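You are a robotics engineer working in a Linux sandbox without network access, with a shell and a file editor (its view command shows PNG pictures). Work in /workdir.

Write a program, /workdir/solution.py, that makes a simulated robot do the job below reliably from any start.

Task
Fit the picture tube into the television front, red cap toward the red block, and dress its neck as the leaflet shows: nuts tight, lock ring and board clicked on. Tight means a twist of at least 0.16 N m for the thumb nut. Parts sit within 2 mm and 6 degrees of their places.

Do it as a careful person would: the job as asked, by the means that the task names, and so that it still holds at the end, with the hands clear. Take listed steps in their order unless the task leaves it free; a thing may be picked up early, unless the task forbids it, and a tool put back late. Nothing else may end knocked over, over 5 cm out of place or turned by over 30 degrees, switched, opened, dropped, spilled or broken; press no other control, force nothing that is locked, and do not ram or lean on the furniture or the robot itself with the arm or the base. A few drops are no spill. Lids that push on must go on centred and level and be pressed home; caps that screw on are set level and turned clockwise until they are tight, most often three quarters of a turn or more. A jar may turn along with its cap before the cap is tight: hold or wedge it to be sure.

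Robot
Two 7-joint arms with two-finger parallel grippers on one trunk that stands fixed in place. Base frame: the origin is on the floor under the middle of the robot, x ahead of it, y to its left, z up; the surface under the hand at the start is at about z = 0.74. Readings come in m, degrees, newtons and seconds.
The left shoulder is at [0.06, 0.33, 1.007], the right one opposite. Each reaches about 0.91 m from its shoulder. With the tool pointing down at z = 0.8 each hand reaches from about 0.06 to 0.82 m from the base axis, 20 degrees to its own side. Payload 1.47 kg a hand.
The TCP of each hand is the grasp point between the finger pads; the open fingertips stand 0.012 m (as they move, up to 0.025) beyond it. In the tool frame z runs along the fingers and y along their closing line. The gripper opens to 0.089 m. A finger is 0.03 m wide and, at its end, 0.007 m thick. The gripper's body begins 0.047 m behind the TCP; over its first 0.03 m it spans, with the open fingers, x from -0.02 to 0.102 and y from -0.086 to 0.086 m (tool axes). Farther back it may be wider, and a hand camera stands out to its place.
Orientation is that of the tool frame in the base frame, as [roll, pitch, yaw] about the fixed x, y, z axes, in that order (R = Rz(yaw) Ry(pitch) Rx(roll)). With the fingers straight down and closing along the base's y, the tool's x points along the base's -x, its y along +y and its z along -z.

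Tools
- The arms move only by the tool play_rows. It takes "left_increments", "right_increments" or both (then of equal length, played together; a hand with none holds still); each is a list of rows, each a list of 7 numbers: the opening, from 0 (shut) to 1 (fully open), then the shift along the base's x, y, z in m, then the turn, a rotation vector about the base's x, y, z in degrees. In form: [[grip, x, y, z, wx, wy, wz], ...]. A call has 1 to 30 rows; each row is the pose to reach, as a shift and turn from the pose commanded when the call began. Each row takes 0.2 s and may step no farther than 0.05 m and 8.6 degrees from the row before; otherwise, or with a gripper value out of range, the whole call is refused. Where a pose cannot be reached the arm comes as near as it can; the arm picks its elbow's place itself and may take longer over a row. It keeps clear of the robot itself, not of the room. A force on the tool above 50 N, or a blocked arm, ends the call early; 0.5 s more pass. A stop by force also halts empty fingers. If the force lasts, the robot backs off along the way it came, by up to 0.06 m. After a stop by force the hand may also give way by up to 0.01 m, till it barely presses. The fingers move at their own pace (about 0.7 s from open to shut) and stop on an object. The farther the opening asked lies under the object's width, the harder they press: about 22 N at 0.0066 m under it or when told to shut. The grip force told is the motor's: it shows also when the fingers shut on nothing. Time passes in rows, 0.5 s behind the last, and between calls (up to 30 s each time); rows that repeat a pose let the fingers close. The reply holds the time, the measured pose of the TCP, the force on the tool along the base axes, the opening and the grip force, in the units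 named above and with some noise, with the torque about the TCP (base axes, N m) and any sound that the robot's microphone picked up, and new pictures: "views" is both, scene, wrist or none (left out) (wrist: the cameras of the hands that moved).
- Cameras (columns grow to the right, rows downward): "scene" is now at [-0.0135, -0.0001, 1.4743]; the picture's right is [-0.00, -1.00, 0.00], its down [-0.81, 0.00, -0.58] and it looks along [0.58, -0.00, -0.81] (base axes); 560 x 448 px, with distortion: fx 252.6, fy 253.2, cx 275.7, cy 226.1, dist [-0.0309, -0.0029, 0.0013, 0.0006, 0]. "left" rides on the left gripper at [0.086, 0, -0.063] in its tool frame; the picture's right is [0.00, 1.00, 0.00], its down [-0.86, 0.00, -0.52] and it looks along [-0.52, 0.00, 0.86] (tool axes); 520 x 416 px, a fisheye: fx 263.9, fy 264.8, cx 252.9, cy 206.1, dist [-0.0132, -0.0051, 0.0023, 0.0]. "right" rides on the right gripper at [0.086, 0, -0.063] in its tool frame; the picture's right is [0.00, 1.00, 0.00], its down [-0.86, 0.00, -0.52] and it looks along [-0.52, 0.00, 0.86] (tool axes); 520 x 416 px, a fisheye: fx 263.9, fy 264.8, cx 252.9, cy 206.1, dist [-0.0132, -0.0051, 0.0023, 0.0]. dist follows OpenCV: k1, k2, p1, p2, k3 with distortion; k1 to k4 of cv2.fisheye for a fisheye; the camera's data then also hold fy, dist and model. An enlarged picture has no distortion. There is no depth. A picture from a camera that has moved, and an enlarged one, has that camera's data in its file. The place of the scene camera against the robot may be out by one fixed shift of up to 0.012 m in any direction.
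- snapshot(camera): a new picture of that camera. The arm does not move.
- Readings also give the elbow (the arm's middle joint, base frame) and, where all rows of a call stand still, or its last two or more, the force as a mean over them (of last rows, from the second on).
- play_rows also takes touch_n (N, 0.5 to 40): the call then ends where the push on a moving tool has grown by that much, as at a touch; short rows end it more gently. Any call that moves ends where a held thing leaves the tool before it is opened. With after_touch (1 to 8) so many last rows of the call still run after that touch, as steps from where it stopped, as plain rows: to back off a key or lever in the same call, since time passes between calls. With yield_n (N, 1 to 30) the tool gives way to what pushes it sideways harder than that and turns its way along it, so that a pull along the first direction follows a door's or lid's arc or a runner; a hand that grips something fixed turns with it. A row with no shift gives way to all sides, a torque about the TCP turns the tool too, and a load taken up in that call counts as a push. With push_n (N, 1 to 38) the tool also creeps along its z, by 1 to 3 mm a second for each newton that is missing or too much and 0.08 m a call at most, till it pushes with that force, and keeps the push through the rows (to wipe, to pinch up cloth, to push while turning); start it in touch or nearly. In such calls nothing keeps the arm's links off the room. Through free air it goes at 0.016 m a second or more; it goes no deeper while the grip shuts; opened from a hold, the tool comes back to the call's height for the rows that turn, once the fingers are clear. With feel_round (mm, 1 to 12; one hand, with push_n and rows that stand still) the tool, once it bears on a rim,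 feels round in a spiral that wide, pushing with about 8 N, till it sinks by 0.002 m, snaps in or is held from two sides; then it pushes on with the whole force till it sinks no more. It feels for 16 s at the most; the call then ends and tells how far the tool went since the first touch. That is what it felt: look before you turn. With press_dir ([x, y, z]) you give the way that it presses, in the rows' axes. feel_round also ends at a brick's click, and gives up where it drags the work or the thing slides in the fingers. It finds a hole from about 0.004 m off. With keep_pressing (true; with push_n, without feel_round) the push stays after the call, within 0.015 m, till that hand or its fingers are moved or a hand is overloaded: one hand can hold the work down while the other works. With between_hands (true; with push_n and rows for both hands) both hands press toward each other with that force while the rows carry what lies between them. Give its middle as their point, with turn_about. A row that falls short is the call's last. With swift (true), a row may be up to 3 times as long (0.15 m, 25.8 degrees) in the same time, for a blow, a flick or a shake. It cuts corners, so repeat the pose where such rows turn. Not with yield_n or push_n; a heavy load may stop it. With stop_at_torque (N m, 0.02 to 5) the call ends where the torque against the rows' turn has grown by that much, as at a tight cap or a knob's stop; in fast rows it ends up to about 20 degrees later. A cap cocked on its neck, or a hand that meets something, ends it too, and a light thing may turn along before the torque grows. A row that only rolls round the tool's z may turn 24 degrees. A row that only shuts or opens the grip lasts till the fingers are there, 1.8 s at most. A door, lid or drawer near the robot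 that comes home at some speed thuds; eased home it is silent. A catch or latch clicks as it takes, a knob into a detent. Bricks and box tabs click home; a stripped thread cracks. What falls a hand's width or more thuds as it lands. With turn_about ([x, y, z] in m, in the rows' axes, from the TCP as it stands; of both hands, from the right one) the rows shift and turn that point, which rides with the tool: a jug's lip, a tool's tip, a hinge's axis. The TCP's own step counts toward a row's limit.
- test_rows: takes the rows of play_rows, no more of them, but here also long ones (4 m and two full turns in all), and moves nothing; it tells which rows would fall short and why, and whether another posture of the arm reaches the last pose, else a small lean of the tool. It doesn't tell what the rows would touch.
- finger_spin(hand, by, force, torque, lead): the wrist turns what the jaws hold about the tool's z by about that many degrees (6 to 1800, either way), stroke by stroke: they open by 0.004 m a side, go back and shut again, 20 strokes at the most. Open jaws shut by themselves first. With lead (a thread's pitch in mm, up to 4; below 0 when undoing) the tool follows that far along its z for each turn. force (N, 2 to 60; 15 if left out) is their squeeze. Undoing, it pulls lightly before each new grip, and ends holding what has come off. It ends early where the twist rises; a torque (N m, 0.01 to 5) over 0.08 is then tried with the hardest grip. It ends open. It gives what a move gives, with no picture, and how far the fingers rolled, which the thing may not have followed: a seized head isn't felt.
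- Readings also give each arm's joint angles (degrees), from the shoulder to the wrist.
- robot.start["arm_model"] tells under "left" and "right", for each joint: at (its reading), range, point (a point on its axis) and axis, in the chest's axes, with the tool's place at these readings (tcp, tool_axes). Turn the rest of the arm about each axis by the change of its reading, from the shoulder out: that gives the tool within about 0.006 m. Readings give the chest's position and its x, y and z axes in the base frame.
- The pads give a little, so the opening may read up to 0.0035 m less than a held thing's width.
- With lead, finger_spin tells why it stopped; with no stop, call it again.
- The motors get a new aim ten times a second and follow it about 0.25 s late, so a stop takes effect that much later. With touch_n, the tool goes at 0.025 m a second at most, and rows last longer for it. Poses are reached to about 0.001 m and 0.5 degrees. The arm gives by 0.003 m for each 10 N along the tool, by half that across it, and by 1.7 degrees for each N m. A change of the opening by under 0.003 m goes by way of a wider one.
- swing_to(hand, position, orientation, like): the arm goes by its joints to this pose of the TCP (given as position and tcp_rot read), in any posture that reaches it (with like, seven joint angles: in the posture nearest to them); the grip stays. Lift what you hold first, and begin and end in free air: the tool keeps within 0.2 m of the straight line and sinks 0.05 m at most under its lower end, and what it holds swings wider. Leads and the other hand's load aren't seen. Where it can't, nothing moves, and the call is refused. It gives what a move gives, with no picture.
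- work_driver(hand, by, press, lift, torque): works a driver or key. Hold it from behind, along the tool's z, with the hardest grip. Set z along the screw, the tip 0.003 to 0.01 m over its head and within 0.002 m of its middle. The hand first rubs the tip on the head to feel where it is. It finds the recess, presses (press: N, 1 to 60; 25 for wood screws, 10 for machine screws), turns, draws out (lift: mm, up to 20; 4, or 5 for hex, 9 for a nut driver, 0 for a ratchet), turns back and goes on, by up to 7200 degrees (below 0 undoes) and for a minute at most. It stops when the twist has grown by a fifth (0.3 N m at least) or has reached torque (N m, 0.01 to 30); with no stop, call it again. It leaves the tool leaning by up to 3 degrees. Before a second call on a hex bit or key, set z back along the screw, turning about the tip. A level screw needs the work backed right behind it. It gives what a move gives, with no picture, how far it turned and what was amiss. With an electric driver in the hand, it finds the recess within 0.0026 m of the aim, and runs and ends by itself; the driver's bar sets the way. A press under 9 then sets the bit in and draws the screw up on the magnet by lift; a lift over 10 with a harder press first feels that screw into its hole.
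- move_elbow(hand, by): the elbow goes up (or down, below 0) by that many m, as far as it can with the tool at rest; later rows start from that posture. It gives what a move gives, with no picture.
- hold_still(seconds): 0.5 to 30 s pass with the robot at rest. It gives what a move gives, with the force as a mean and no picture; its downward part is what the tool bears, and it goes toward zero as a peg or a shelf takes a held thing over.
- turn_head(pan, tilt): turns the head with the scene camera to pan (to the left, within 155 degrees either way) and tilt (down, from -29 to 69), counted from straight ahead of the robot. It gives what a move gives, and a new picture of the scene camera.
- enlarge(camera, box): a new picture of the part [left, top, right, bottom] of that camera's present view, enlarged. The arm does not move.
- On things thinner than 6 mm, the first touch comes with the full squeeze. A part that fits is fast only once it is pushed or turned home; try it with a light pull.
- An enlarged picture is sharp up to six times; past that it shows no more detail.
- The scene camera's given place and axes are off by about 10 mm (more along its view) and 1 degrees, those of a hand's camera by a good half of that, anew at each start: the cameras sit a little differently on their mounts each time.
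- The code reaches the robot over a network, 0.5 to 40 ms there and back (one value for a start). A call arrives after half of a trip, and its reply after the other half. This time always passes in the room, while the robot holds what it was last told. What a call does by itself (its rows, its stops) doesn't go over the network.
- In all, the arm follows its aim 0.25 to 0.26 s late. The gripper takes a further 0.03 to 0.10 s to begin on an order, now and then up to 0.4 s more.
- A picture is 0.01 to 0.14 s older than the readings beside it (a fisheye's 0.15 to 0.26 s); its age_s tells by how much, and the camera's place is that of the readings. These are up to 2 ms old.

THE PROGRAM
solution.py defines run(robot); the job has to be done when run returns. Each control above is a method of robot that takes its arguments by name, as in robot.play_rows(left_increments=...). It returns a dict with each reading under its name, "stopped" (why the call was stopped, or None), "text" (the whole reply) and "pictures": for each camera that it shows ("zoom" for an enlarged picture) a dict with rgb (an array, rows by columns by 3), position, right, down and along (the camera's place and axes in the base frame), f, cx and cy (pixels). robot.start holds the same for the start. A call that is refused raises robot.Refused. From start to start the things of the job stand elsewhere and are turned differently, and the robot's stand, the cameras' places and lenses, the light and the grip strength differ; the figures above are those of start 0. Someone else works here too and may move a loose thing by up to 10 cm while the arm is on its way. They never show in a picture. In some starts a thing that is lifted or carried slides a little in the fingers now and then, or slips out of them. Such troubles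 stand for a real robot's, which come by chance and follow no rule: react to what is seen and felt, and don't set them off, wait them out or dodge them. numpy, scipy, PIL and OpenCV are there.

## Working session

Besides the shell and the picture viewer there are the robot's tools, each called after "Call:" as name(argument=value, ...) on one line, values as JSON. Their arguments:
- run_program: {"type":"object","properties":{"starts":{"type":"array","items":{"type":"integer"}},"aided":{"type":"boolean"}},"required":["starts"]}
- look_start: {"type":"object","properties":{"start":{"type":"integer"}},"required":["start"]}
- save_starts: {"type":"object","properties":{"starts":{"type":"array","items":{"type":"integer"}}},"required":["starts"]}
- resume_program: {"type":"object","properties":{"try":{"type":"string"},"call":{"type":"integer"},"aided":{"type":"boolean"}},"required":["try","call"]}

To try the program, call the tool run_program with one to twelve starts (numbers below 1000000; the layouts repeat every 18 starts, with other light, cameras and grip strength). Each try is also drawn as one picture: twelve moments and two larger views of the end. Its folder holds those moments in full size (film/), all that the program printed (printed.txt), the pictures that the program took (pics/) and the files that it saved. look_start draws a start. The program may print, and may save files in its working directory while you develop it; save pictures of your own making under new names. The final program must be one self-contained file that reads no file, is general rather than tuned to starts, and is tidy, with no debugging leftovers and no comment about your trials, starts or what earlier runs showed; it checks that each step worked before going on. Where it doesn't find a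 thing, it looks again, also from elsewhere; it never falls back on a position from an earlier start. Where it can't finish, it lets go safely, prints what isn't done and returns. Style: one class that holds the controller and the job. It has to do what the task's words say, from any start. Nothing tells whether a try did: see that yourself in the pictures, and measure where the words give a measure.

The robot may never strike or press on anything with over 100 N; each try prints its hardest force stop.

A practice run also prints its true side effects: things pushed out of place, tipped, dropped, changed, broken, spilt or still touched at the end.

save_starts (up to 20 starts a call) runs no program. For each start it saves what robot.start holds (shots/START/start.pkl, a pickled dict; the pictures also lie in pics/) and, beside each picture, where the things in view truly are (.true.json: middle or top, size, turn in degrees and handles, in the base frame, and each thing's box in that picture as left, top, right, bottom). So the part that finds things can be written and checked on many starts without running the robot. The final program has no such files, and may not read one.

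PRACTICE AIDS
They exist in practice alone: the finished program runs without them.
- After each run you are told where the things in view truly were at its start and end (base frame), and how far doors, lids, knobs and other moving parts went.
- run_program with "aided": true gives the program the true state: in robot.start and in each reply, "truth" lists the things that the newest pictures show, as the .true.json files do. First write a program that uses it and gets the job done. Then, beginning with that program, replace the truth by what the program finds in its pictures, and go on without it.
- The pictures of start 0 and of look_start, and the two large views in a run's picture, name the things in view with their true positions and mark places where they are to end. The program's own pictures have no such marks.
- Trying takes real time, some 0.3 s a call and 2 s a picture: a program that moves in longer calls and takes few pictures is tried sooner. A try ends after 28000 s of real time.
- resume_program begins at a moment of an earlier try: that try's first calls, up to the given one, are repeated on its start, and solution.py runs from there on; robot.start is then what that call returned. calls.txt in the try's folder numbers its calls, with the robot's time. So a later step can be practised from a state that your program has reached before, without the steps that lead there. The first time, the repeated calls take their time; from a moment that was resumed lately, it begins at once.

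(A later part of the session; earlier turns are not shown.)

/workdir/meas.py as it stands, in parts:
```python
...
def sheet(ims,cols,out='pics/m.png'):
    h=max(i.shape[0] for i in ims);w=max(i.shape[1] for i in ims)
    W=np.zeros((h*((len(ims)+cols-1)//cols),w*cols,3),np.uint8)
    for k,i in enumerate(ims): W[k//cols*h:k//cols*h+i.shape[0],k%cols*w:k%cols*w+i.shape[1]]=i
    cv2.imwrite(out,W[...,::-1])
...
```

```bash
cd /workdir && ls -la . src runs && cat src/10_head.py && cat devlib.py && cat vis.py
```

```text
.:
total 88
drwxr-xr-x  7 agent agent 4096 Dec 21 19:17 .
drwxr-xr-x 22 root  root  4096 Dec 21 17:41 ..
-rw-r--r--  1 agent agent 1618 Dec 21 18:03 cal1.py
-rw-r--r--  1 agent agent 1574 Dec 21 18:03 cal2.py
-rw-r--r--  1 agent agent 1845 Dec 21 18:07 cal3.py
-rw-r--r--  1 agent agent  176 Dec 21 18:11 corr3_left.npy
-rw-r--r--  1 agent agent  176 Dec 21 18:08 corr3_right.npy
-rw-r--r--  1 agent agent 3992 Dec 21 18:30 devlib.py
-rw-r--r--  1 agent agent  727 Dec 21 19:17 e.py
-rw-r--r--  1 agent agent 3157 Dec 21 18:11 meas.py
-rw-r--r--  1 agent agent 1135 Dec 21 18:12 meas2.py
-rw-r--r--  1 agent agent 3267 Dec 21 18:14 meas3.py
-rw-r--r--  1 agent agent  558 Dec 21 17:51 montage.py
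drwxr-xr-x  2 agent agent 4096 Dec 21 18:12 pics
drwxr-xr-x 27 agent agent 4096 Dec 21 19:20 runs
drwxr-xr-x 20 agent agent 4096 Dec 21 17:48 shots
-rw-r--r--  1 agent agent 4719 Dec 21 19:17 solution.py
drwxr-xr-x  2 agent agent 4096 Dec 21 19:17 src
drwxr-xr-x  3 agent agent 4096 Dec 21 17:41 start0
-rw-r--r--  1 agent agent  452 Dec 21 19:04 view.py
-rw-r--r--  1 agent agent 3307 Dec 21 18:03 vis.py

runs:
total 108
drwxr-xr-x 27 agent agent 4096 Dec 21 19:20 .
drwxr-xr-x  7 agent agent 4096 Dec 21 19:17 ..
drwxr-xr-x  3 agent agent 4096 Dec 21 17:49 002_start1
drwxr-xr-x  4 agent agent 4096 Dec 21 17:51 003_start5
drwxr-xr-x  4 agent agent 4096 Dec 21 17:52 004_start5
drwxr-xr-x  4 agent agent 4096 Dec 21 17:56 005_start5
drwxr-xr-x  4 agent agent 4096 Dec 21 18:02 006_start3
drwxr-xr-x  4 agent agent 4096 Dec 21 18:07 007_start3
drwxr-xr-x  4 agent agent 4096 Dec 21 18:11 008_start3
drwxr-xr-x  4 agent agent 4096 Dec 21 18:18 009_start3
drwxr-xr-x  4 agent agent 4096 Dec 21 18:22 010_start3
drwxr-xr-x  4 agent agent 4096 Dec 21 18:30 011_start3
drwxr-xr-x  4 agent agent 4096 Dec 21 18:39 012_start3
drwxr-xr-x  4 agent agent 4096 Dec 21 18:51 013_start3
drwxr-xr-x  4 agent agent 4096 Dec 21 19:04 014_start3
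drwxr-xr-x  4 agent agent 4096 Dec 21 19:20 015_start0
drwxr-xr-x  4 agent agent 4096 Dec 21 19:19 015_start1
drwxr-xr-x  4 agent agent 4096 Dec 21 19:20 015_start10
drwxr-xr-x  4 agent agent 4096 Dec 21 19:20 015_start12
drwxr-xr-x  4 agent agent 4096 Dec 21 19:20 015_start13
drwxr-xr-x  4 agent agent 4096 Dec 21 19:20 015_start15
drwxr-xr-x  4 agent agent 4096 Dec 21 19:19 015_start16
drwxr-xr-x  4 agent agent 4096 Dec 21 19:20 015_start2
drwxr-xr-x  4 agent agent 4096 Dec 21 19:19 015_start4
drwxr-xr-x  4 agent agent 4096 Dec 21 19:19 015_start6
drwxr-xr-x  4 agent agent 4096 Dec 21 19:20 015_start7
drwxr-xr-x  4 agent agent 4096 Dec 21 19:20 015_start8

src:
total 12
drwxr-xr-x 2 agent agent 4096 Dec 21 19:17 .
drwxr-xr-x 7 agent agent 4096 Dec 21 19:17 ..
-rw-r--r-- 1 agent agent 3600 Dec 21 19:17 10_head.py
"""Assembles the television: tube, thumb nuts, coil, yoke, rings, lock ring and board.

Poses are 4x4 matrices in the base frame, in metres. Shapes are given in millimetres, in a frame at the
foot of each part: x along the long side of the television, -y toward the red block, z up.
"""
from types import SimpleNamespace

import cv2
import numpy as np
from scipy.optimize import least_squares
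from scipy.spatial.transform import Rotation

MM = 0.001
UP = np.array([0.0, 0.0, 1.0])
FLIP = np.diag([1.0, -1.0, -1.0, 1.0])
CORNERS = ((1, 1), (-1, -1), (-1, 1), (1, -1))
inv = np.linalg.inv
norm = np.linalg.norm


def frame(x=0.0, y=0.0, z=0.0, yaw=0.0, pitch=0.0, roll=0.0):
    pose = np.eye(4)
    pose[:3, :3] = Rotation.from_euler("ZYX", [yaw, pitch, roll], degrees=True).as_matrix()
    pose[:3, 3] = x, y, z
    return pose


def shifted(pose, x=0.0, y=0.0, z=0.0):
    pose = pose.copy()
    pose[:3, 3] += x, y, z
    return pose


def apply(pose, points):
    return np.asarray(points, float) @ pose[:3, :3].T + pose[:3, 3]


def wrap(angle):
    return (angle + 180.0) % 360.0 - 180.0


def heading(vector):
    return np.degrees(np.arctan2(vector[1], vector[0]))


def tilt(pose):
    return np.degrees(np.arccos(min(1.0, abs(pose[2, 2]))))


def turn_vector(pose):
    return Rotation.from_matrix(pose[:3, :3]).as_rotvec(degrees=True)


def unit(vectors):
    return vectors / np.maximum(norm(vectors, axis=-1, keepdims=True), 1e-12)


def line(start, end, top, bottom=None, radius=0.0, step=4.0):
    """Samples of a straight edge that has the material on its left.

    A row holds a point, the tangent, the depth of the wall under the point, and the radius of a round rod.
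    """
    start, end = np.array(start, float), np.array(end, float)
    count = max(1, round(norm(end - start) / step))
    rows = np.zeros((count, 8))
    rows[:, :2] = start + (end - start) * ((np.arange(count) + 0.5) / count)[:, None]
    rows[:, 2:] = top, *unit(end - start), 0.0, 0.0 if bottom is None else top - bottom, radius
    return rows


def arc(radius, top, bottom=None, centre=(0, 0), span=(0, 360), step=3.0):
    """Samples of a round edge; a span that runs backward makes it the edge of a hole."""
    count = max(6, round(radius * np.radians(abs(span[1] - span[0])) / step))
    angles = np.radians(span[0] + (span[1] - span[0]) * (np.arange(count) + 0.5) / count)
    way = np.sign(span[1] - span[0])
    rows = np.zeros((count, 8))
    rows[:, :2] = centre + radius * np.c_[np.cos(angles), np.sin(angles)]
    rows[:, 3:5] = way * np.c_[-np.sin(angles), np.cos(angles)]
    rows[:, 2], rows[:, 6] = top, 0.0 if bottom is None else top - bottom
    return rows


def hole(radius, top, bottom=None, centre=(0, 0), step=3.0):
    return arc(radius, top, bottom, centre, (360, 0), step)


def sides(half_x, half_y, corner, top, bottom=None, inward=False, step=4.0):
    """The four straight sides of a rectangle, without its corners."""
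    x, y = half_x - corner, half_y - corner
    ends = [((-x, -half_y), (x, -half_y)), ((half_x, -y), (half_x, y)),
            ((x, half_y), (-x, half_y)), ((-half_x, y), (-half_x, -y))]
    return np.vstack([line(*(pair[::-1] if inward else pair), top, bottom, step=step) for pair in ends])


def shank(radius, bottom, top):
    """The two outlines of an upright cylinder."""
    return np.array([[0, 0, z, 0, 0, 1, 0, side * radius] for z in np.arange(bottom, top, 3.0) for side in (1, -1)])


def mirrored(rows):
    """A quarter of a shape, repeated in all four quadrants."""
    return np.vstack([rows * [x, y, 1, y, x, 1, 1, 1] for x, y in CORNERS])
import numpy as np, pickle, json
from scipy.spatial.transform import Rotation as Rot
def Rz(d): return Rot.from_euler('z',d,degrees=True).as_matrix()
def Ry(d): return Rot.from_euler('y',d,degrees=True).as_matrix()
def Rx(d): return Rot.from_euler('x',d,degrees=True).as_matrix()
DOWN=np.diag([-1.,1,-1])
def wrap(a): return (a+180)%360-180
def tool(az,lean=0,roll=0): return Rz(az-180)@Ry(-lean)@Rx(roll)@DOWN
def tip(w): return 0.0591+0.0595-0.15+np.sqrt(0.055**2-(w/2-0.009)**2)
SH={'left':np.array([0.06,0.33]),'right':np.array([0.06,-0.33])}
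class Dev:
    def __init__(s,robot):
        s.r=robot; s.last=robot.start; s.grip={h:(1. if robot.start[h+'_finger_force']<3 else 0.) for h in SH}
        s.cmd={h:s.pose(h) for h in('left','right')}
        s.log=[]
    def pose(s,h):
        return np.array(s.last[h+'_position']),Rot.from_euler('xyz',s.last[h+'_tcp_rot'],degrees=True).as_matrix()
    def show(s,h,tag=''):
        L=s.last
        print(tag,'t',L['t'],h,L[h+'_position'],L[h+'_tcp_rot'],'J7',L[h+'_joint angles'][6],'F',L.get(h+'_mean force',L[h+'_force']),'M',L[h+'_moment'],'w',L[h+'_grip_width'],L[h+'_finger_force'],L['stopped'],{k:v for k,v in L.items() if not k.startswith(('left_','right_','chest','head')) and k not in('t','text','stopped','pictures','arm_model','truth') and 'joints allow' not in k})
    def move(s,h,p=None,R=None,grip=None,step=0.04,ang=8,hold=0,**kw):
        p0,R0=s.cmd[h]; p=p0 if p is None else np.array(p,float)
        if R is None: R=R0
        if grip is not None: s.grip[h]=grip
        az=lambda R:np.degrees(np.arctan2(R[1,0],R[0,0])); be=lambda p:np.degrees(np.arctan2(*(p[:2]-SH[h])[::-1]))
        j=s.last[h+'_joint angles'][6]*(1 if h=='left' else -1)
        ps0=j+wrap(az(R0)-be(p0)-j); da=wrap(az(R)-be(p))-ps0+be(p)-be(p0)
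        tv=Rot.from_matrix((Rz(da)@R0).T@R).as_rotvec(degrees=True)
        n=int(max(1,np.ceil(np.linalg.norm(p-p0)/step),np.ceil((abs(da)+np.linalg.norm(tv))/ang)))
        poses=[(p0+(p-p0)*u,Rz(da*u)@R0@Rot.from_rotvec(tv*u,degrees=True).as_matrix()) for u in np.arange(1,n+1)/n]+[(p,R)]*hold
        while poses:
            k=20 if abs(da)>150 else 30
            part,poses=poses[:k],poses[k:]
            p0,R0=s.cmd[h]
            rows=[[float(s.grip[h]),*map(float,q-p0),*map(float,Rot.from_matrix(Q@R0.T).as_rotvec(degrees=True))] for q,Q in part]
            s.last=s.r.play_rows(**{h+'_increments':rows},**kw)
            s.cmd[h]=part[-1]
            if s.last['stopped']: s.cmd[h]=s.pose(h); break
        q,Q=s.pose(h)
        if np.linalg.norm(q-s.cmd[h][0])>0.008: s.cmd[h]=(q,Q); print('SHORT')
        s.show(h,'err '+str(np.round((q-p)*1000,1)))
        return s.last
    def up(s,h,z,**kw):
        p=s.cmd[h][0]; return s.move(h,[p[0],p[1],z],**kw)
    def shut(s,h,w=0):
        s.move(h,grip=w/0.089); return s.move(h,hold=3)
    def call(s,h,name,**kw):
        s.last=getattr(s.r,name)(**kw); s.show(h,name); 
        if name!='hold_still': s.cmd[h]=s.pose(h)
        return s.last
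    def keep(s,rep,tag):
        for c,p in rep['pictures'].items():
            s.log.append(dict(tag=tag,cam=c,pic=p,read={k:v for k,v in s.last.items() if k not in('pictures','arm_model')}))
        s.save()
        return rep
    def snap(s,c,tag=''): return s.keep(s.r.snapshot(camera=c),tag+':'+c)['pictures'][c]
    def zoom(s,c,box,tag=''): return s.keep(s.r.enlarge(camera=c,box=[int(b) for b in box]),tag+':'+c)['pictures']['zoom']
    def proj(s,h,P):
        p,R=s.pose(h); c=p+R@np.array([0.086,0,-0.063])
        A=np.array([[0,1,0],[-0.856,0,-0.517],[-0.517,0,0.856]])@R.T
        v=A@(np.array(P)-c); r=np.hypot(v[0],v[1]); th=np.arctan2(r,v[2])
        return np.array([255,207])+264*th*v[:2]/max(r,1e-9),np.linalg.norm(v)
    def zoom_at(s,h,P,size,tag=''):
        u,d=s.proj(h,P); w=max(264*np.arctan(size/d/2),43); hh=w
        return s.zoom(h,[max(0,u[0]-w),max(0,u[1]-hh),min(520,u[0]+w),min(416,u[1]+hh)],tag)
    def save(s): pickle.dump(s.log,open('log.pkl','wb'))
import numpy as np, cv2
from scipy.spatial.transform import Rotation as Rot
from scipy.optimize import least_squares
from scipy import ndimage
class View:
    def __init__(s,pic,corr=None):
        s.pic=pic; s.rgb=np.asarray(pic['rgb']); 
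        A=np.array([pic['right'],pic['down'],pic['along']],float)
        u,_,vt=np.linalg.svd(A); s.A0=u@vt; s.c0=np.array(pic['position'],float)
        s.f=np.array([pic['f'],pic.get('fy',pic['f'])]); s.pp=np.array([pic['cx'],pic['cy']])
        s.model=pic.get('model'); s.k=np.array(pic.get('dist',[0]*5),float)
        s.set(np.zeros(6) if corr is None else corr)
    def set(s,corr):
        s.c=s.c0+s.A0.T@corr[:3]; s.A=Rot.from_rotvec(corr[3:6]).as_matrix()@s.A0
        s.ex=np.array(corr[6:]) if len(corr)>6 else None
        return s
    def project(s,P):
        v=(np.asarray(P,float)-s.c)@s.A.T
        if s.model=='fisheye':
            r=np.hypot(v[...,0],v[...,1]); t=np.arctan2(r,v[...,2]); k=s.k
            xy=v[...,:2]*(t*(1+k[0]*t**2+k[1]*t**4+k[2]*t**6+k[3]*t**8)/np.maximum(r,1e-9))[...,None]
        else:
            xy=v[...,:2]/v[...,2:]
            if s.model:
                k=s.k;x,y=xy[...,0],xy[...,1];r2=x*x+y*y;g=1+k[0]*r2+k[1]*r2**2+k[4]*r2**3
                xy=np.stack([x*g+2*k[2]*x*y+k[3]*(r2+2*x*x),y*g+k[2]*(r2+2*y*y)+2*k[3]*x*y],-1)
        return xy*s.f+s.pp
    def ray(s,uv):
        xy=(np.asarray(uv,float)-s.pp)/s.f
        if s.model=='fisheye':
            d=np.linalg.norm(xy,axis=-1);t=d.copy();k=s.k
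            for _ in range(8): t=d/(1+k[0]*t**2+k[1]*t**4+k[2]*t**6+k[3]*t**8)
            v=np.concatenate([xy*(np.sin(t)/np.maximum(d,1e-9))[...,None],np.cos(t)[...,None]],-1)
        else:
            if s.model: xy=cv2.undistortPoints(xy.reshape(-1,1,2),np.eye(3),s.k).reshape(xy.shape)
            v=np.concatenate([xy,np.ones(xy.shape[:-1]+(1,))],-1)
        v=v@s.A; return v/np.linalg.norm(v,axis=-1,keepdims=True)
    def at(s,uv,z):
        v=s.ray(uv); return s.c+v*((z-s.c[2])/v[...,2])[...,None]
    def sample(s,uv,img=None):
        img=s.rgb if img is None else img
        return cv2.remap(img,uv[...,0].astype(np.float32),uv[...,1].astype(np.float32),cv2.INTER_LINEAR)
    def top(s,c,z,half,res):
        g=np.arange(-half,half+res/2,res); X,Y=np.meshgrid(g,g)
        P=np.stack([c[0]+X,c[1]-Y,np.full_like(X,z)],-1)
        return s.sample(s.project(P))
def circle(r,z=0,n=48,c=(0,0),a0=0,a1=360):
    a=np.radians(a0+(a1-a0)*(np.arange(n)+.5)/n)
    return np.c_[c[0]+r*np.cos(a),c[1]+r*np.sin(a),np.full(n,z),-np.sin(a),np.cos(a),np.zeros(n)]
def tone(rgb,s=1.0):
    return cv2.GaussianBlur(np.log(rgb.astype(np.float32)+20),(0,0),s)
def edges(v,P,T,reach):
    uv=v.project(P); t=v.project(P+1e-4*T)-uv; t/=np.linalg.norm(t,axis=1,keepdims=True)
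    n=np.c_[t[:,1],-t[:,0]]
    if not hasattr(v,'lin'): v.lin=cv2.GaussianBlur(v.rgb.astype(np.float32),(0,0),1.0)
    s=np.arange(-reach-1,reach+1.01,0.5)
    prof=sum(v.sample(uv[:,None]+s[None,:,None]*n[:,None]+k*t[:,None],v.lin) for k in(-1.5,0,1.5))/3
    g=np.linalg.norm(prof[:,2:]-prof[:,:-2],axis=2); s=s[1:-1]
    k=1+np.argmax(g[:,1:-1]*np.exp(-0.5*(s[1:-1]/reach)**2),1); i=np.arange(len(k))
    a,b,c=g[i,k-1],g[i,k],g[i,k+1]
    off=s[k]+0.5*np.clip(0.5*(a-c)/np.minimum(a-2*b+c,-1e-6),-1,1)
    return uv+off[:,None]*n,n,b
```

```bash
cd /workdir && cat meas.py view.py e.py && ls shots/3 shots/3/pics && cat shots/3/pics/*scene.true.json | head -c 5000
```

```text
import pickle,sys
from vis import *
log=pickle.load(open('runs/008_start3/log.pkl','rb'))
def calib():
    h='left';z=0.767;P0=[0.34,0.245,0.767]
    L=[l for l in log if l['tag']=='nut:left']
    V=[View(l['pic'],np.load('corr3_'+h+'.npy')) for l in L]
    obs=[]
    for v in V:
        x=np.r_[P0[:2],0.0034,0.0113]
        def mod(x): return np.vstack([circle(x[2],z,48,x[:2]),circle(x[3],z,96,x[:2])])
        for reach in(10,6,4,4):
            M=mod(x); e,n,w=edges(v,M[:,:3],M[:,3:],reach)
            r=least_squares(lambda x:((v.project(mod(x)[:,:3])-e)*n).sum(1),x,x_scale=1e-3,loss='soft_l1'); x=r.x
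        obs.append(v.project(np.r_[x[:2],z]))
    def cen(x):
        return np.array([v.set(x[:6]).at(o,x[8])[:2]-x[6:8] for v,o in zip(V,obs)])
    r=least_squares(lambda x:np.r_[cen(x).ravel()/1e-4,x[:3]/0.005,x[3:6]/0.01,(x[8]-0.767)/0.0003],np.r_[np.zeros(6),P0],x_scale=1e-3)
    print(np.round(r.x[:3]*1000,2),np.round(np.degrees(r.x[3:6]),2),np.round(r.x[6:],5)); print(np.round(cen(r.x)*1000,2).T)
    np.save('corr3_left',r.x[:6])
def get(tag):
    l=[l for l in log if l['tag'].split(':')[0]==tag][0]
    return View(l['pic'],np.load('corr3_'+l['tag'].split(':')[1]+'.npy'))
def plane(v,o,a,b,half,step,title='',N=760,vo=0):
    g=np.linspace(-half,half,N)/1000; X,Y=np.meshgrid(g,-g)
    P=np.array(o)+X[...,None]*np.array(a)+(Y[...,None]+vo/1000)*np.array(b)
    im=v.sample(v.project(P)); im=(255*(im/255.)**0.7).astype(np.uint8).copy(); ov=im.copy()
    for k in range(-int((half+abs(vo))//step),int((half+abs(vo))//step)+1):
        u=int(round((k*step+half)/(2*half)*(N-1))); w=int(round((half-k*step+vo)/(2*half)*(N-1)))
        cv2.line(ov,(u,0),(u,N),(255,0,255),1); cv2.line(ov,(0,w),(N,w),(255,0,255),1)
        cv2.putText(im,str(k*step),(u+2,N-4),0,0.38,(255,255,0),1);cv2.putText(im,str(k*step),(2,w-2),0,0.38,(255,255,0),1)
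        cv2.putText(ov,str(k*step),(u+2,N-4),0,0.38,(255,255,0),1);cv2.putText(ov,str(k*step),(2,w-2),0,0.38,(255,255,0),1)
    im=cv2.addWeighted(im,0.65,ov,0.35,0); cv2.putText(im,title,(40,20),0,0.6,(0,255,255),2)
    return im
def sheet(ims,cols,out='pics/m.png'):
    h=max(i.shape[0] for i in ims);w=max(i.shape[1] for i in ims)
    W=np.zeros((h*((len(ims)+cols-1)//cols),w*cols,3),np.uint8)
    for k,i in enumerate(ims): W[k//cols*h:k//cols*h+i.shape[0],k%cols*w:k%cols*w+i.shape[1]]=i
    cv2.imwrite(out,W[...,::-1])
X,Y,Z=np.eye(3)
if __name__=='__main__':
    calib()
    b=np.array([-0.0005,0.0001,0])
    F=np.array([0.465,0.015,0.747])+b; T=np.array([0.485,0.275,0.747])+b
    sheet([plane(get('front_top'),F+[0,0,0.016],X,Y,115,10,'front z16'),
      plane(get('stud_top'),F+[0,0,0.035]+[-0.065,0.08,0],X,Y,28,5,'stud top z35 about (-65,80)'),
      plane(get('stud_side'),F+[-0.066,0.082,0],X,Z,25,5,'stud side',vo=20),
      plane(get('tube_side'),T,X,Z,100,10,'tube side',vo=95)],2)
    sheet([plane(get('tube_top'),T+[0,0,0.022],X,Y,100,10,'tube z22'),
      plane(get('ear_top'),T+[-0.065,0.08,0.022],X,Y,25,5,'ear z22 about (-65,80)'),
      plane(get('tip_side'),T,X,Z,25,5,'tip side',vo=170),
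      plane(get('body_side'),T,X,Z,55,5,'body side',vo=55)],2,'pics/m2.png')
import pickle,numpy as np,cv2,sys
from meas import sheet
log=pickle.load(open(sys.argv[1]+'/log.pkl','rb'))
W=int(sys.argv[2]) if len(sys.argv)>2 else 390
ims=[]
for l in log:
    im=np.array(l['pic']['rgb']).copy(); im=cv2.resize(im,(W,int(W*im.shape[0]/im.shape[1])),interpolation=cv2.INTER_AREA); cv2.putText(im,l['tag'],(5,20),0,0.6,(255,255,0),2); ims.append(im)
c=1560//W
sheet(ims[:c*c],c)
if len(ims)>c*c: sheet(ims[c*c:2*c*c],c,'pics/m2.png')
import cv2
def run(robot):
    d=Dev(robot)
    d.move('left',[0.30,0.47,1.07],tool(0)); d.move('right',[0.30,-0.47,1.07],tool(0),hold=2)
    pic=d.snap('scene','park')
    c=np.log(pic['rgb'].astype(np.float32)+10); u,v=c[...,0]-c[...,1],c[...,2]-c[...,1]
    m=(np.hypot(u+0.5,v+0.2)<0.25).astype(np.uint8)
    m=cv2.morphologyEx(m,cv2.MORPH_CLOSE,np.ones((9,9),np.uint8))
    n,lab,st,_=cv2.connectedComponentsWithStats(m); k=1+np.argmax(st[1:,4]); x,y,w,h=st[k,:4]; print('mat',x,y,w,h)
    x0,x1,y0,y1=x-10,x+w+20,y-30,y+h+10
    n=3; W=(x1-x0)/n
    for i in range(n):
        p=d.zoom('scene',[x0+i*W-3,y0,x0+(i+1)*W+3,y1],'tile'); print(p['rgb'].shape,p['f'],p['cx'],p['cy'],[x0+i*W-3,y0,x0+(i+1)*W+3,y1])
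    d.save()
shots/3:
pics
start.pkl

shots/3/pics:
000_left.json
000_left.png
000_left.true.json
000_right.json
000_right.png
000_right.true.json
000_scene.json
000_scene.png
000_scene.true.json
{"time_s": 0.0, "things": [{"name": "television front", "centre": [0.465, 0.015, 0.764], "size": [0.21, 0.175, 0.035], "yaw": -90.0, "tilt": 0, "foot_top_z": [0.747, 0.782], "box": [232, 211, 304, 262]}, {"name": "picture tube", "centre": [0.485, 0.275, 0.839], "size": [0.183, 0.151, 0.185], "yaw": -90.0, "tilt": 0, "foot_top_z": [0.747, 0.932], "box": [150, 188, 218, 247]}, {"name": "degaussing coil", "centre": [0.567, -0.4, 0.755], "size": [0.13, 0.109, 0.019], "yaw": 65.0, "tilt": 0, "foot_top_z": [0.745, 0.765], "box": [373, 198, 413, 227]}, {"name": "deflection yoke", "centre": [0.535, -0.2, 0.781], "size": [0.057, 0.057, 0.068], "yaw": -90.0, "tilt": 0, "foot_top_z": [0.747, 0.815], "box": [326, 203, 345, 227]}, {"name": "purple magnet ring", "centre": [0.34, -0.24, 0.756], "size": [0.055, 0.041, 0.003], "yaw": 0.0, "tilt": 0, "foot_top_z": [0.755, 0.758], "box": [350, 264, 365, 282]}, {"name": "purple magnet ring", "centre": [0.415, -0.31, 0.756], "size": [0.055, 0.041, 0.003], "yaw": 0.0, "tilt": 0, "foot_top_z": [0.755, 0.758], "box": [370, 242, 384, 258]}, {"name": "red magnet ring", "centre": [0.415, -0.17, 0.756], "size": [0.055, 0.041, 0.003], "yaw": 0.0, "tilt": 0, "foot_top_z": [0.755, 0.758], "box": [324, 241, 337, 258]}, {"name": "red magnet ring", "centre": [0.34, -0.31, 0.756], "size": [0.055, 0.041, 0.003], "yaw": 0.0, "tilt": 0, "foot_top_z": [0.755, 0.758], "box": [375, 264, 390, 282]}, {"name": "blue magnet ring", "centre": [0.415, -0.38, 0.756], "size": [0.055, 0.041, 0.003], "yaw": 0.0, "tilt": 0, "foot_top_z": [0.755, 0.758], "box": [392, 243, 407, 259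]}, {"name": "blue magnet ring", "centre": [0.34, -0.17, 0.756], "size": [0.055, 0.041, 0.003], "yaw": 0.0, "tilt": 0, "foot_top_z": [0.755, 0.758], "box": [325, 263, 340, 282]}, {"name": "spacer ring", "centre": [0.415, -0.24, 0.756], "size": [0.039, 0.039, 0.003], "yaw": -90.0, "tilt": 0, "foot_top_z": [0.755, 0.758], "box": [347, 244, 360, 255]}, {"name": "thumb nut", "centre": [0.34, 0.365, 0.757], "size": [0.023, 0.023, 0.02], "yaw": -90.0, "tilt": 0, "foot_top_z": [0.747, 0.767], "box": [140, 264, 150, 273]}, {"name": "thumb nut", "centre": [0.34, 0.305, 0.757], "size": [0.023, 0.023, 0.02], "yaw": -90.0, "tilt": 0, "foot_top_z": [0.747, 0.767], "box": [161, 264, 170, 274]}, {"name": "thumb nut", "centre": [0.34, 0.245, 0.757], "size": [0.023, 0.023, 0.02], "yaw": -90.0, "tilt": 0, "foot_top_z": [0.747, 0.767], "box": [182, 265, 191, 274]}, {"name": "thumb nut", "centre": [0.352, 0.183, 0.757], "size": [0.023, 0.023, 0.02], "yaw": -63.0, "tilt": 0, "foot_top_z": [0.747, 0.767], "box": [205, 262, 214, 271]}, {"name": "lock ring", "centre": [0.34, -0.38, 0.753], "size": [0.038, 0.038, 0.013], "yaw": -90.0, "tilt": 0, "foot_top_z": [0.747, 0.76], "box": [398, 267, 414, 281]}]}
```

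```bash
cd /workdir && cat > m015.py <<'EOF'
import pickle,numpy as np,cv2,glob
from meas import sheet
ims=[]
for s in [0,1,2,4,6,7,8,10,12,13,15,16]:
    log=pickle.load(open(f'runs/015_start{s}/log.pkl','rb'))
    im=np.array(log[0]['pic']['rgb']).copy(); cv2.putText(im,str(s),(5,20),0,0.6,(255,255,0),2); ims.append(im[60:400])
sheet(ims,3)
EOF
python m015.py; cat runs/015_start1/printed.txt
```

```text
err [-1.6 -0.6  0.2] t 5.7 left [0.2984, 0.4694, 1.0702] [179.9, 0.1, -0.2] J7 -29.0 F [-1.0, -1.6, 0.7] M [0.01, 0.01, 0.04] w 0.0889 0.1 None {}
err [-0.9  0.4  0.9] t 11.8 right [0.2991, -0.4696, 1.0709] [179.8, -0.2, -0.2] J7 -9.6 F [-0.09, -0.34, -0.34] M [0.0, -0.02, 0.02] w 0.0887 0.1 None {}
mat 111 201 324 99
(445, 560, 3) 932.0 650.6 177.0 [np.float64(98.0), np.int32(171), np.float64(222.0), np.int32(310)]
(445, 560, 3) 943.2 272.7 176.6 [np.float64(216.0), np.int32(171), np.float64(340.0), np.int32(310)]
(445, 560, 3) 933.2 -105.5 176.9 [np.float64(334.0), np.int32(171), np.float64(458.0), np.int32(310)]
```

View /workdir/pics/m.png

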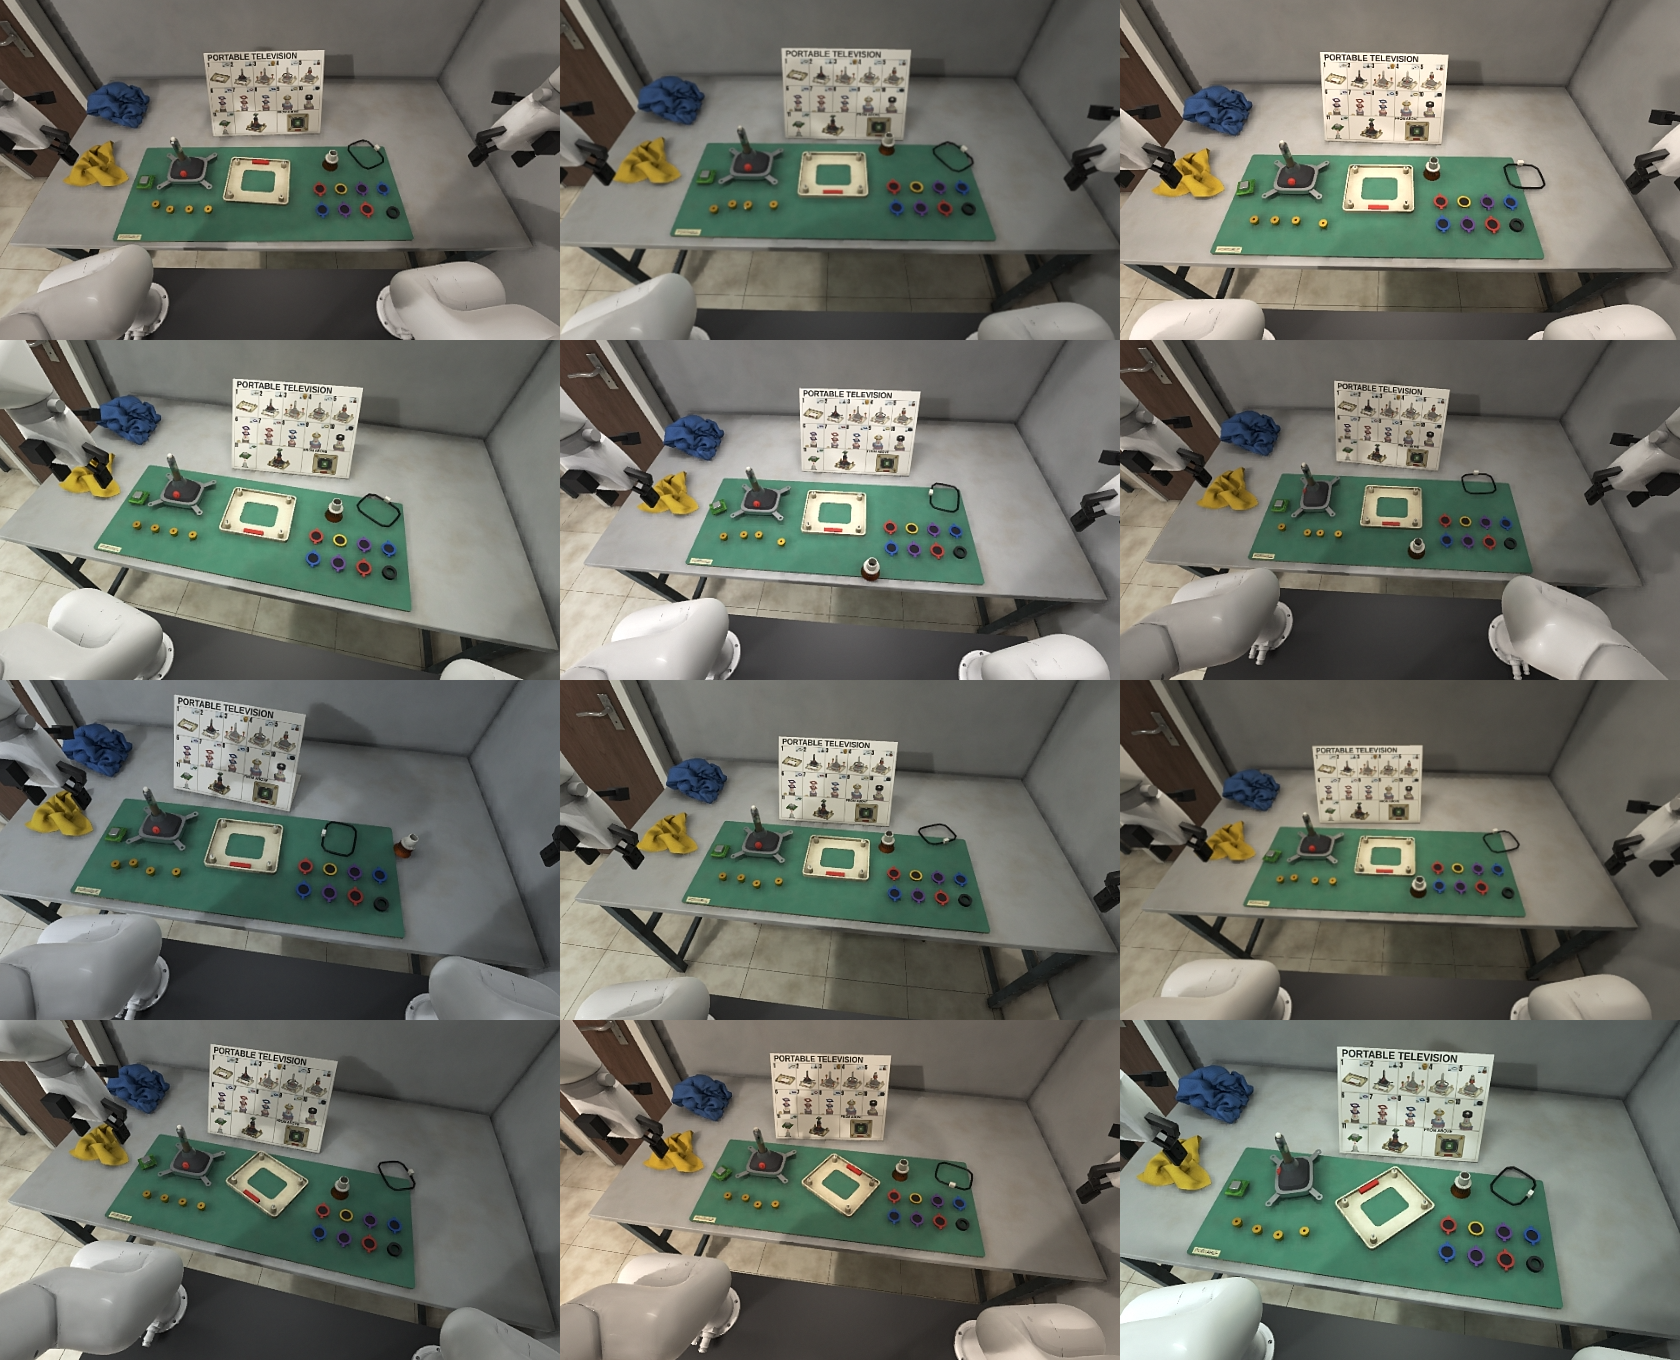

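```bash
cd /workdir && python - <<'EOF'
import pickle,numpy as np
for r in ['008_start3','009_start3','013_start3','014_start3','005_start5']:
    log=pickle.load(open(f'runs/{r}/log.pkl','rb'))
    print(r,[ (i,l['tag'],l['cam']) for i,l in enumerate(log)])
for s in [0,4,8,13]:
    st=pickle.load(open(f'shots/{s}/start.pkl','rb')); print(st['head pan, tilt'],st['chest position'],st['chest axes'],st['pictures']['scene']['along'])
print(st.keys())
EOF
python view.py runs/008_start3 390
```

```text
008_start3 [(0, 'nut:left', 'zoom'), (1, 'nut:left', 'zoom'), (2, 'nut:left', 'zoom'), (3, 'nut:left', 'zoom'), (4, 'front_top:left', 'zoom'), (5, 'stud_top:left', 'zoom'), (6, 'block_top:left', 'zoom'), (7, 'stud_side:left', 'zoom'), (8, 'stud_side2:left', 'zoom'), (9, 'tube_top:left', 'zoom'), (10, 'tip_top:left', 'zoom'), (11, 'ear_top:left', 'zoom'), (12, 'nut:left', 'zoom'), (13, 'nut:left', 'zoom'), (14, 'nut:left', 'zoom'), (15, 'board_top:left', 'zoom'), (16, 'tube_side:left', 'zoom'), (17, 'tip_side:left', 'zoom'), (18, 'body_side:left', 'zoom'), (19, 'board_side:left', 'zoom'), (20, 'board_side2:left', 'zoom'), (21, 'nut_side:left', 'zoom'), (22, 'yoke_top:right', 'zoom'), (23, 'coil_top:right', 'zoom'), (24, 'lock_top:right', 'zoom'), (25, 'ring_top:right', 'zoom'), (26, 'coil_obl:right', 'zoom'), (27, 'yoke_side:right', 'zoom'), (28, 'ring_side:right', 'zoom'), (29, 'coil_side:right', 'zoom'), (30, 'lock_side:right', 'zoom')]
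009_start3 [(0, ':right', 'right'), (1, 'leaflet:right', 'zoom'), (2, 'tube_hover:left', 'zoom'), (3, 'tube_carried:left', 'left'), (4, 'tube_held:left', 'zoom'), (5, 'tube_placed:left', 'zoom'), (6, 'nut_hover:left', 'zoom'), (7, 'nut_held:left', 'zoom'), (8, 'nut_on:left', 'zoom')]
013_start3 [(0, 'coil_hover:right', 'zoom'), (1, 'coil_low:right', 'right'), (2, 'coil_held:right', 'right'), (3, 'coil_over:right', 'right'), (4, 'coil_mid:right', 'right'), (5, 'coil_down:right', 'right'), (6, 'coil_placed:right', 'right'), (7, 'coil_check:right', 'zoom'), (8, 'yoke_hover:right', 'zoom'), (9, 'yoke_over:right', 'zoom'), (10, 'yoke_down:right', 'zoom'), (11, 'yoke_placed:right', 'zoom'), (12, 'ring_hover:right', 'zoom'), (13, 'ring_over:right', 'zoom'), (14, 'ring_down:right', 'zoom'), (15, 'ring_placed:right', 'zoom'), (16, 'ring_over:right', 'zoom'), (17, 'ring_placed:right', 'zoom'), (18, 'ring_over:right', 'zoom'), (19, 'ring_placed:right', 'zoom'), (20, 'ring_over:right', 'zoom'), (21, 'ring_placed:right', 'zoom'), (22, 'ring_over:right', 'zoom'), (23, 'ring_down:right', 'zoom'), (24, 'ring_placed:right', 'zoom'), (25, 'ring_over:right', 'zoom'), (26, 'ring_placed:right', 'zoom'), (27, 'ring_hover:right', 'zoom'), (28, 'ring_over:right', 'zoom'), (29, 'ring_down:right', 'zoom'), (30, 'ring_placed:right', 'zoom')]
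014_start3 [(0, 'lock_hover:right', 'zoom'), (1, 'lock_over:right', 'zoom'), (2, 'side:left', 'left'), (3, 'gripper:left', 'zoom'), (4, 'coil_side:left', 'zoom'), (5, 'lock_side:left', 'zoom'), (6, 'lock_side:left', 'zoom'), (7, 'lock_placed:right', 'zoom'), (8, 'board_hover:left', 'zoom'), (9, 'board_over:left', 'zoom'), (10, 'board_side:right', 'zoom'), (11, 'board_side:right', 'zoom'), (12, 'board_placed:left', 'zoom')]
005_start5 [(0, '', 'left'), (1, ':left', 'zoom'), (2, ':left', 'zoom'), (3, '', 'left'), (4, ':left', 'zoom'), (5, 'front', 'left'), (6, 'front:left', 'zoom'), (7, 'front', 'left'), (8, 'front:left', 'zoom'), (9, 'tube', 'left'), (10, 'tube:left', 'zoom'), (11, 'tube', 'left'), (12, 'tube:left', 'zoom'), (13, 'board', 'left'), (14, 'board:left', 'zoom'), (15, 'board', 'left'), (16, 'board:left', 'zoom'), (17, 'nut', 'left'), (18, 'nut:left', 'zoom'), (19, 'nut', 'left'), (20, 'nut:left', 'zoom'), (21, 'coil:right', 'zoom'), (22, 'coil:right', 'zoom'), (23, 'yoke:right', 'zoom'), (24, 'yoke:right', 'zoom'), (25, 'ring:right', 'zoom'), (26, 'ring:right', 'zoom'), (27, 'lock:right', 'zoom'), (28, 'lock:right', 'zoom'), (29, 'spacer:right', 'zoom'), (30, 'spacer:right', 'zoom')]
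[0.0, 54.5] [0.0, 0.0001, 1.007] [[1.0, 0.0004, 0.0], [-0.0004, 1.0, 0.0], [0.0, 0.0, 1.0]] [ 5.814e-01 -2.000e-04 -8.136e-01]
[11.6, 51.9] [0.0, -0.0002, 1.0071] [[1.0, 0.0, 0.0], [0.0, 1.0, 0.0], [0.0, 0.0, 1.0]] [ 0.6039  0.1243 -0.7873]
[8.1, 54.1] [0.0001, -0.0001, 1.0072] [[1.0, 0.0004, 0.0], [-0.0004, 1.0, 0.0], [0.0, 0.0, 1.0]] [ 0.5812  0.0825 -0.8096]
[14.8, 54.9] [-0.0001, -0.0001, 1.0071] [[1.0, 0.0, 0.0], [0.0, 1.0, 0.0], [0.0, 0.0, 1.0]] [ 0.5553  0.147  -0.8185]
dict_keys(['stopped', 'text', 't', 'left_position', 'left_tcp_rot', 'left_force', 'left_moment', 'left_grip_width', 'left_finger_force', 'left_joint angles', 'left_elbow', 'right_position', 'right_tcp_rot', 'right_force', 'right_moment', 'right_grip_width', 'right_finger_force', 'right_joint angles', 'right_elbow', 'chest position', 'chest axes', 'head pan, tilt', 'pictures', 'arm_model'])
```

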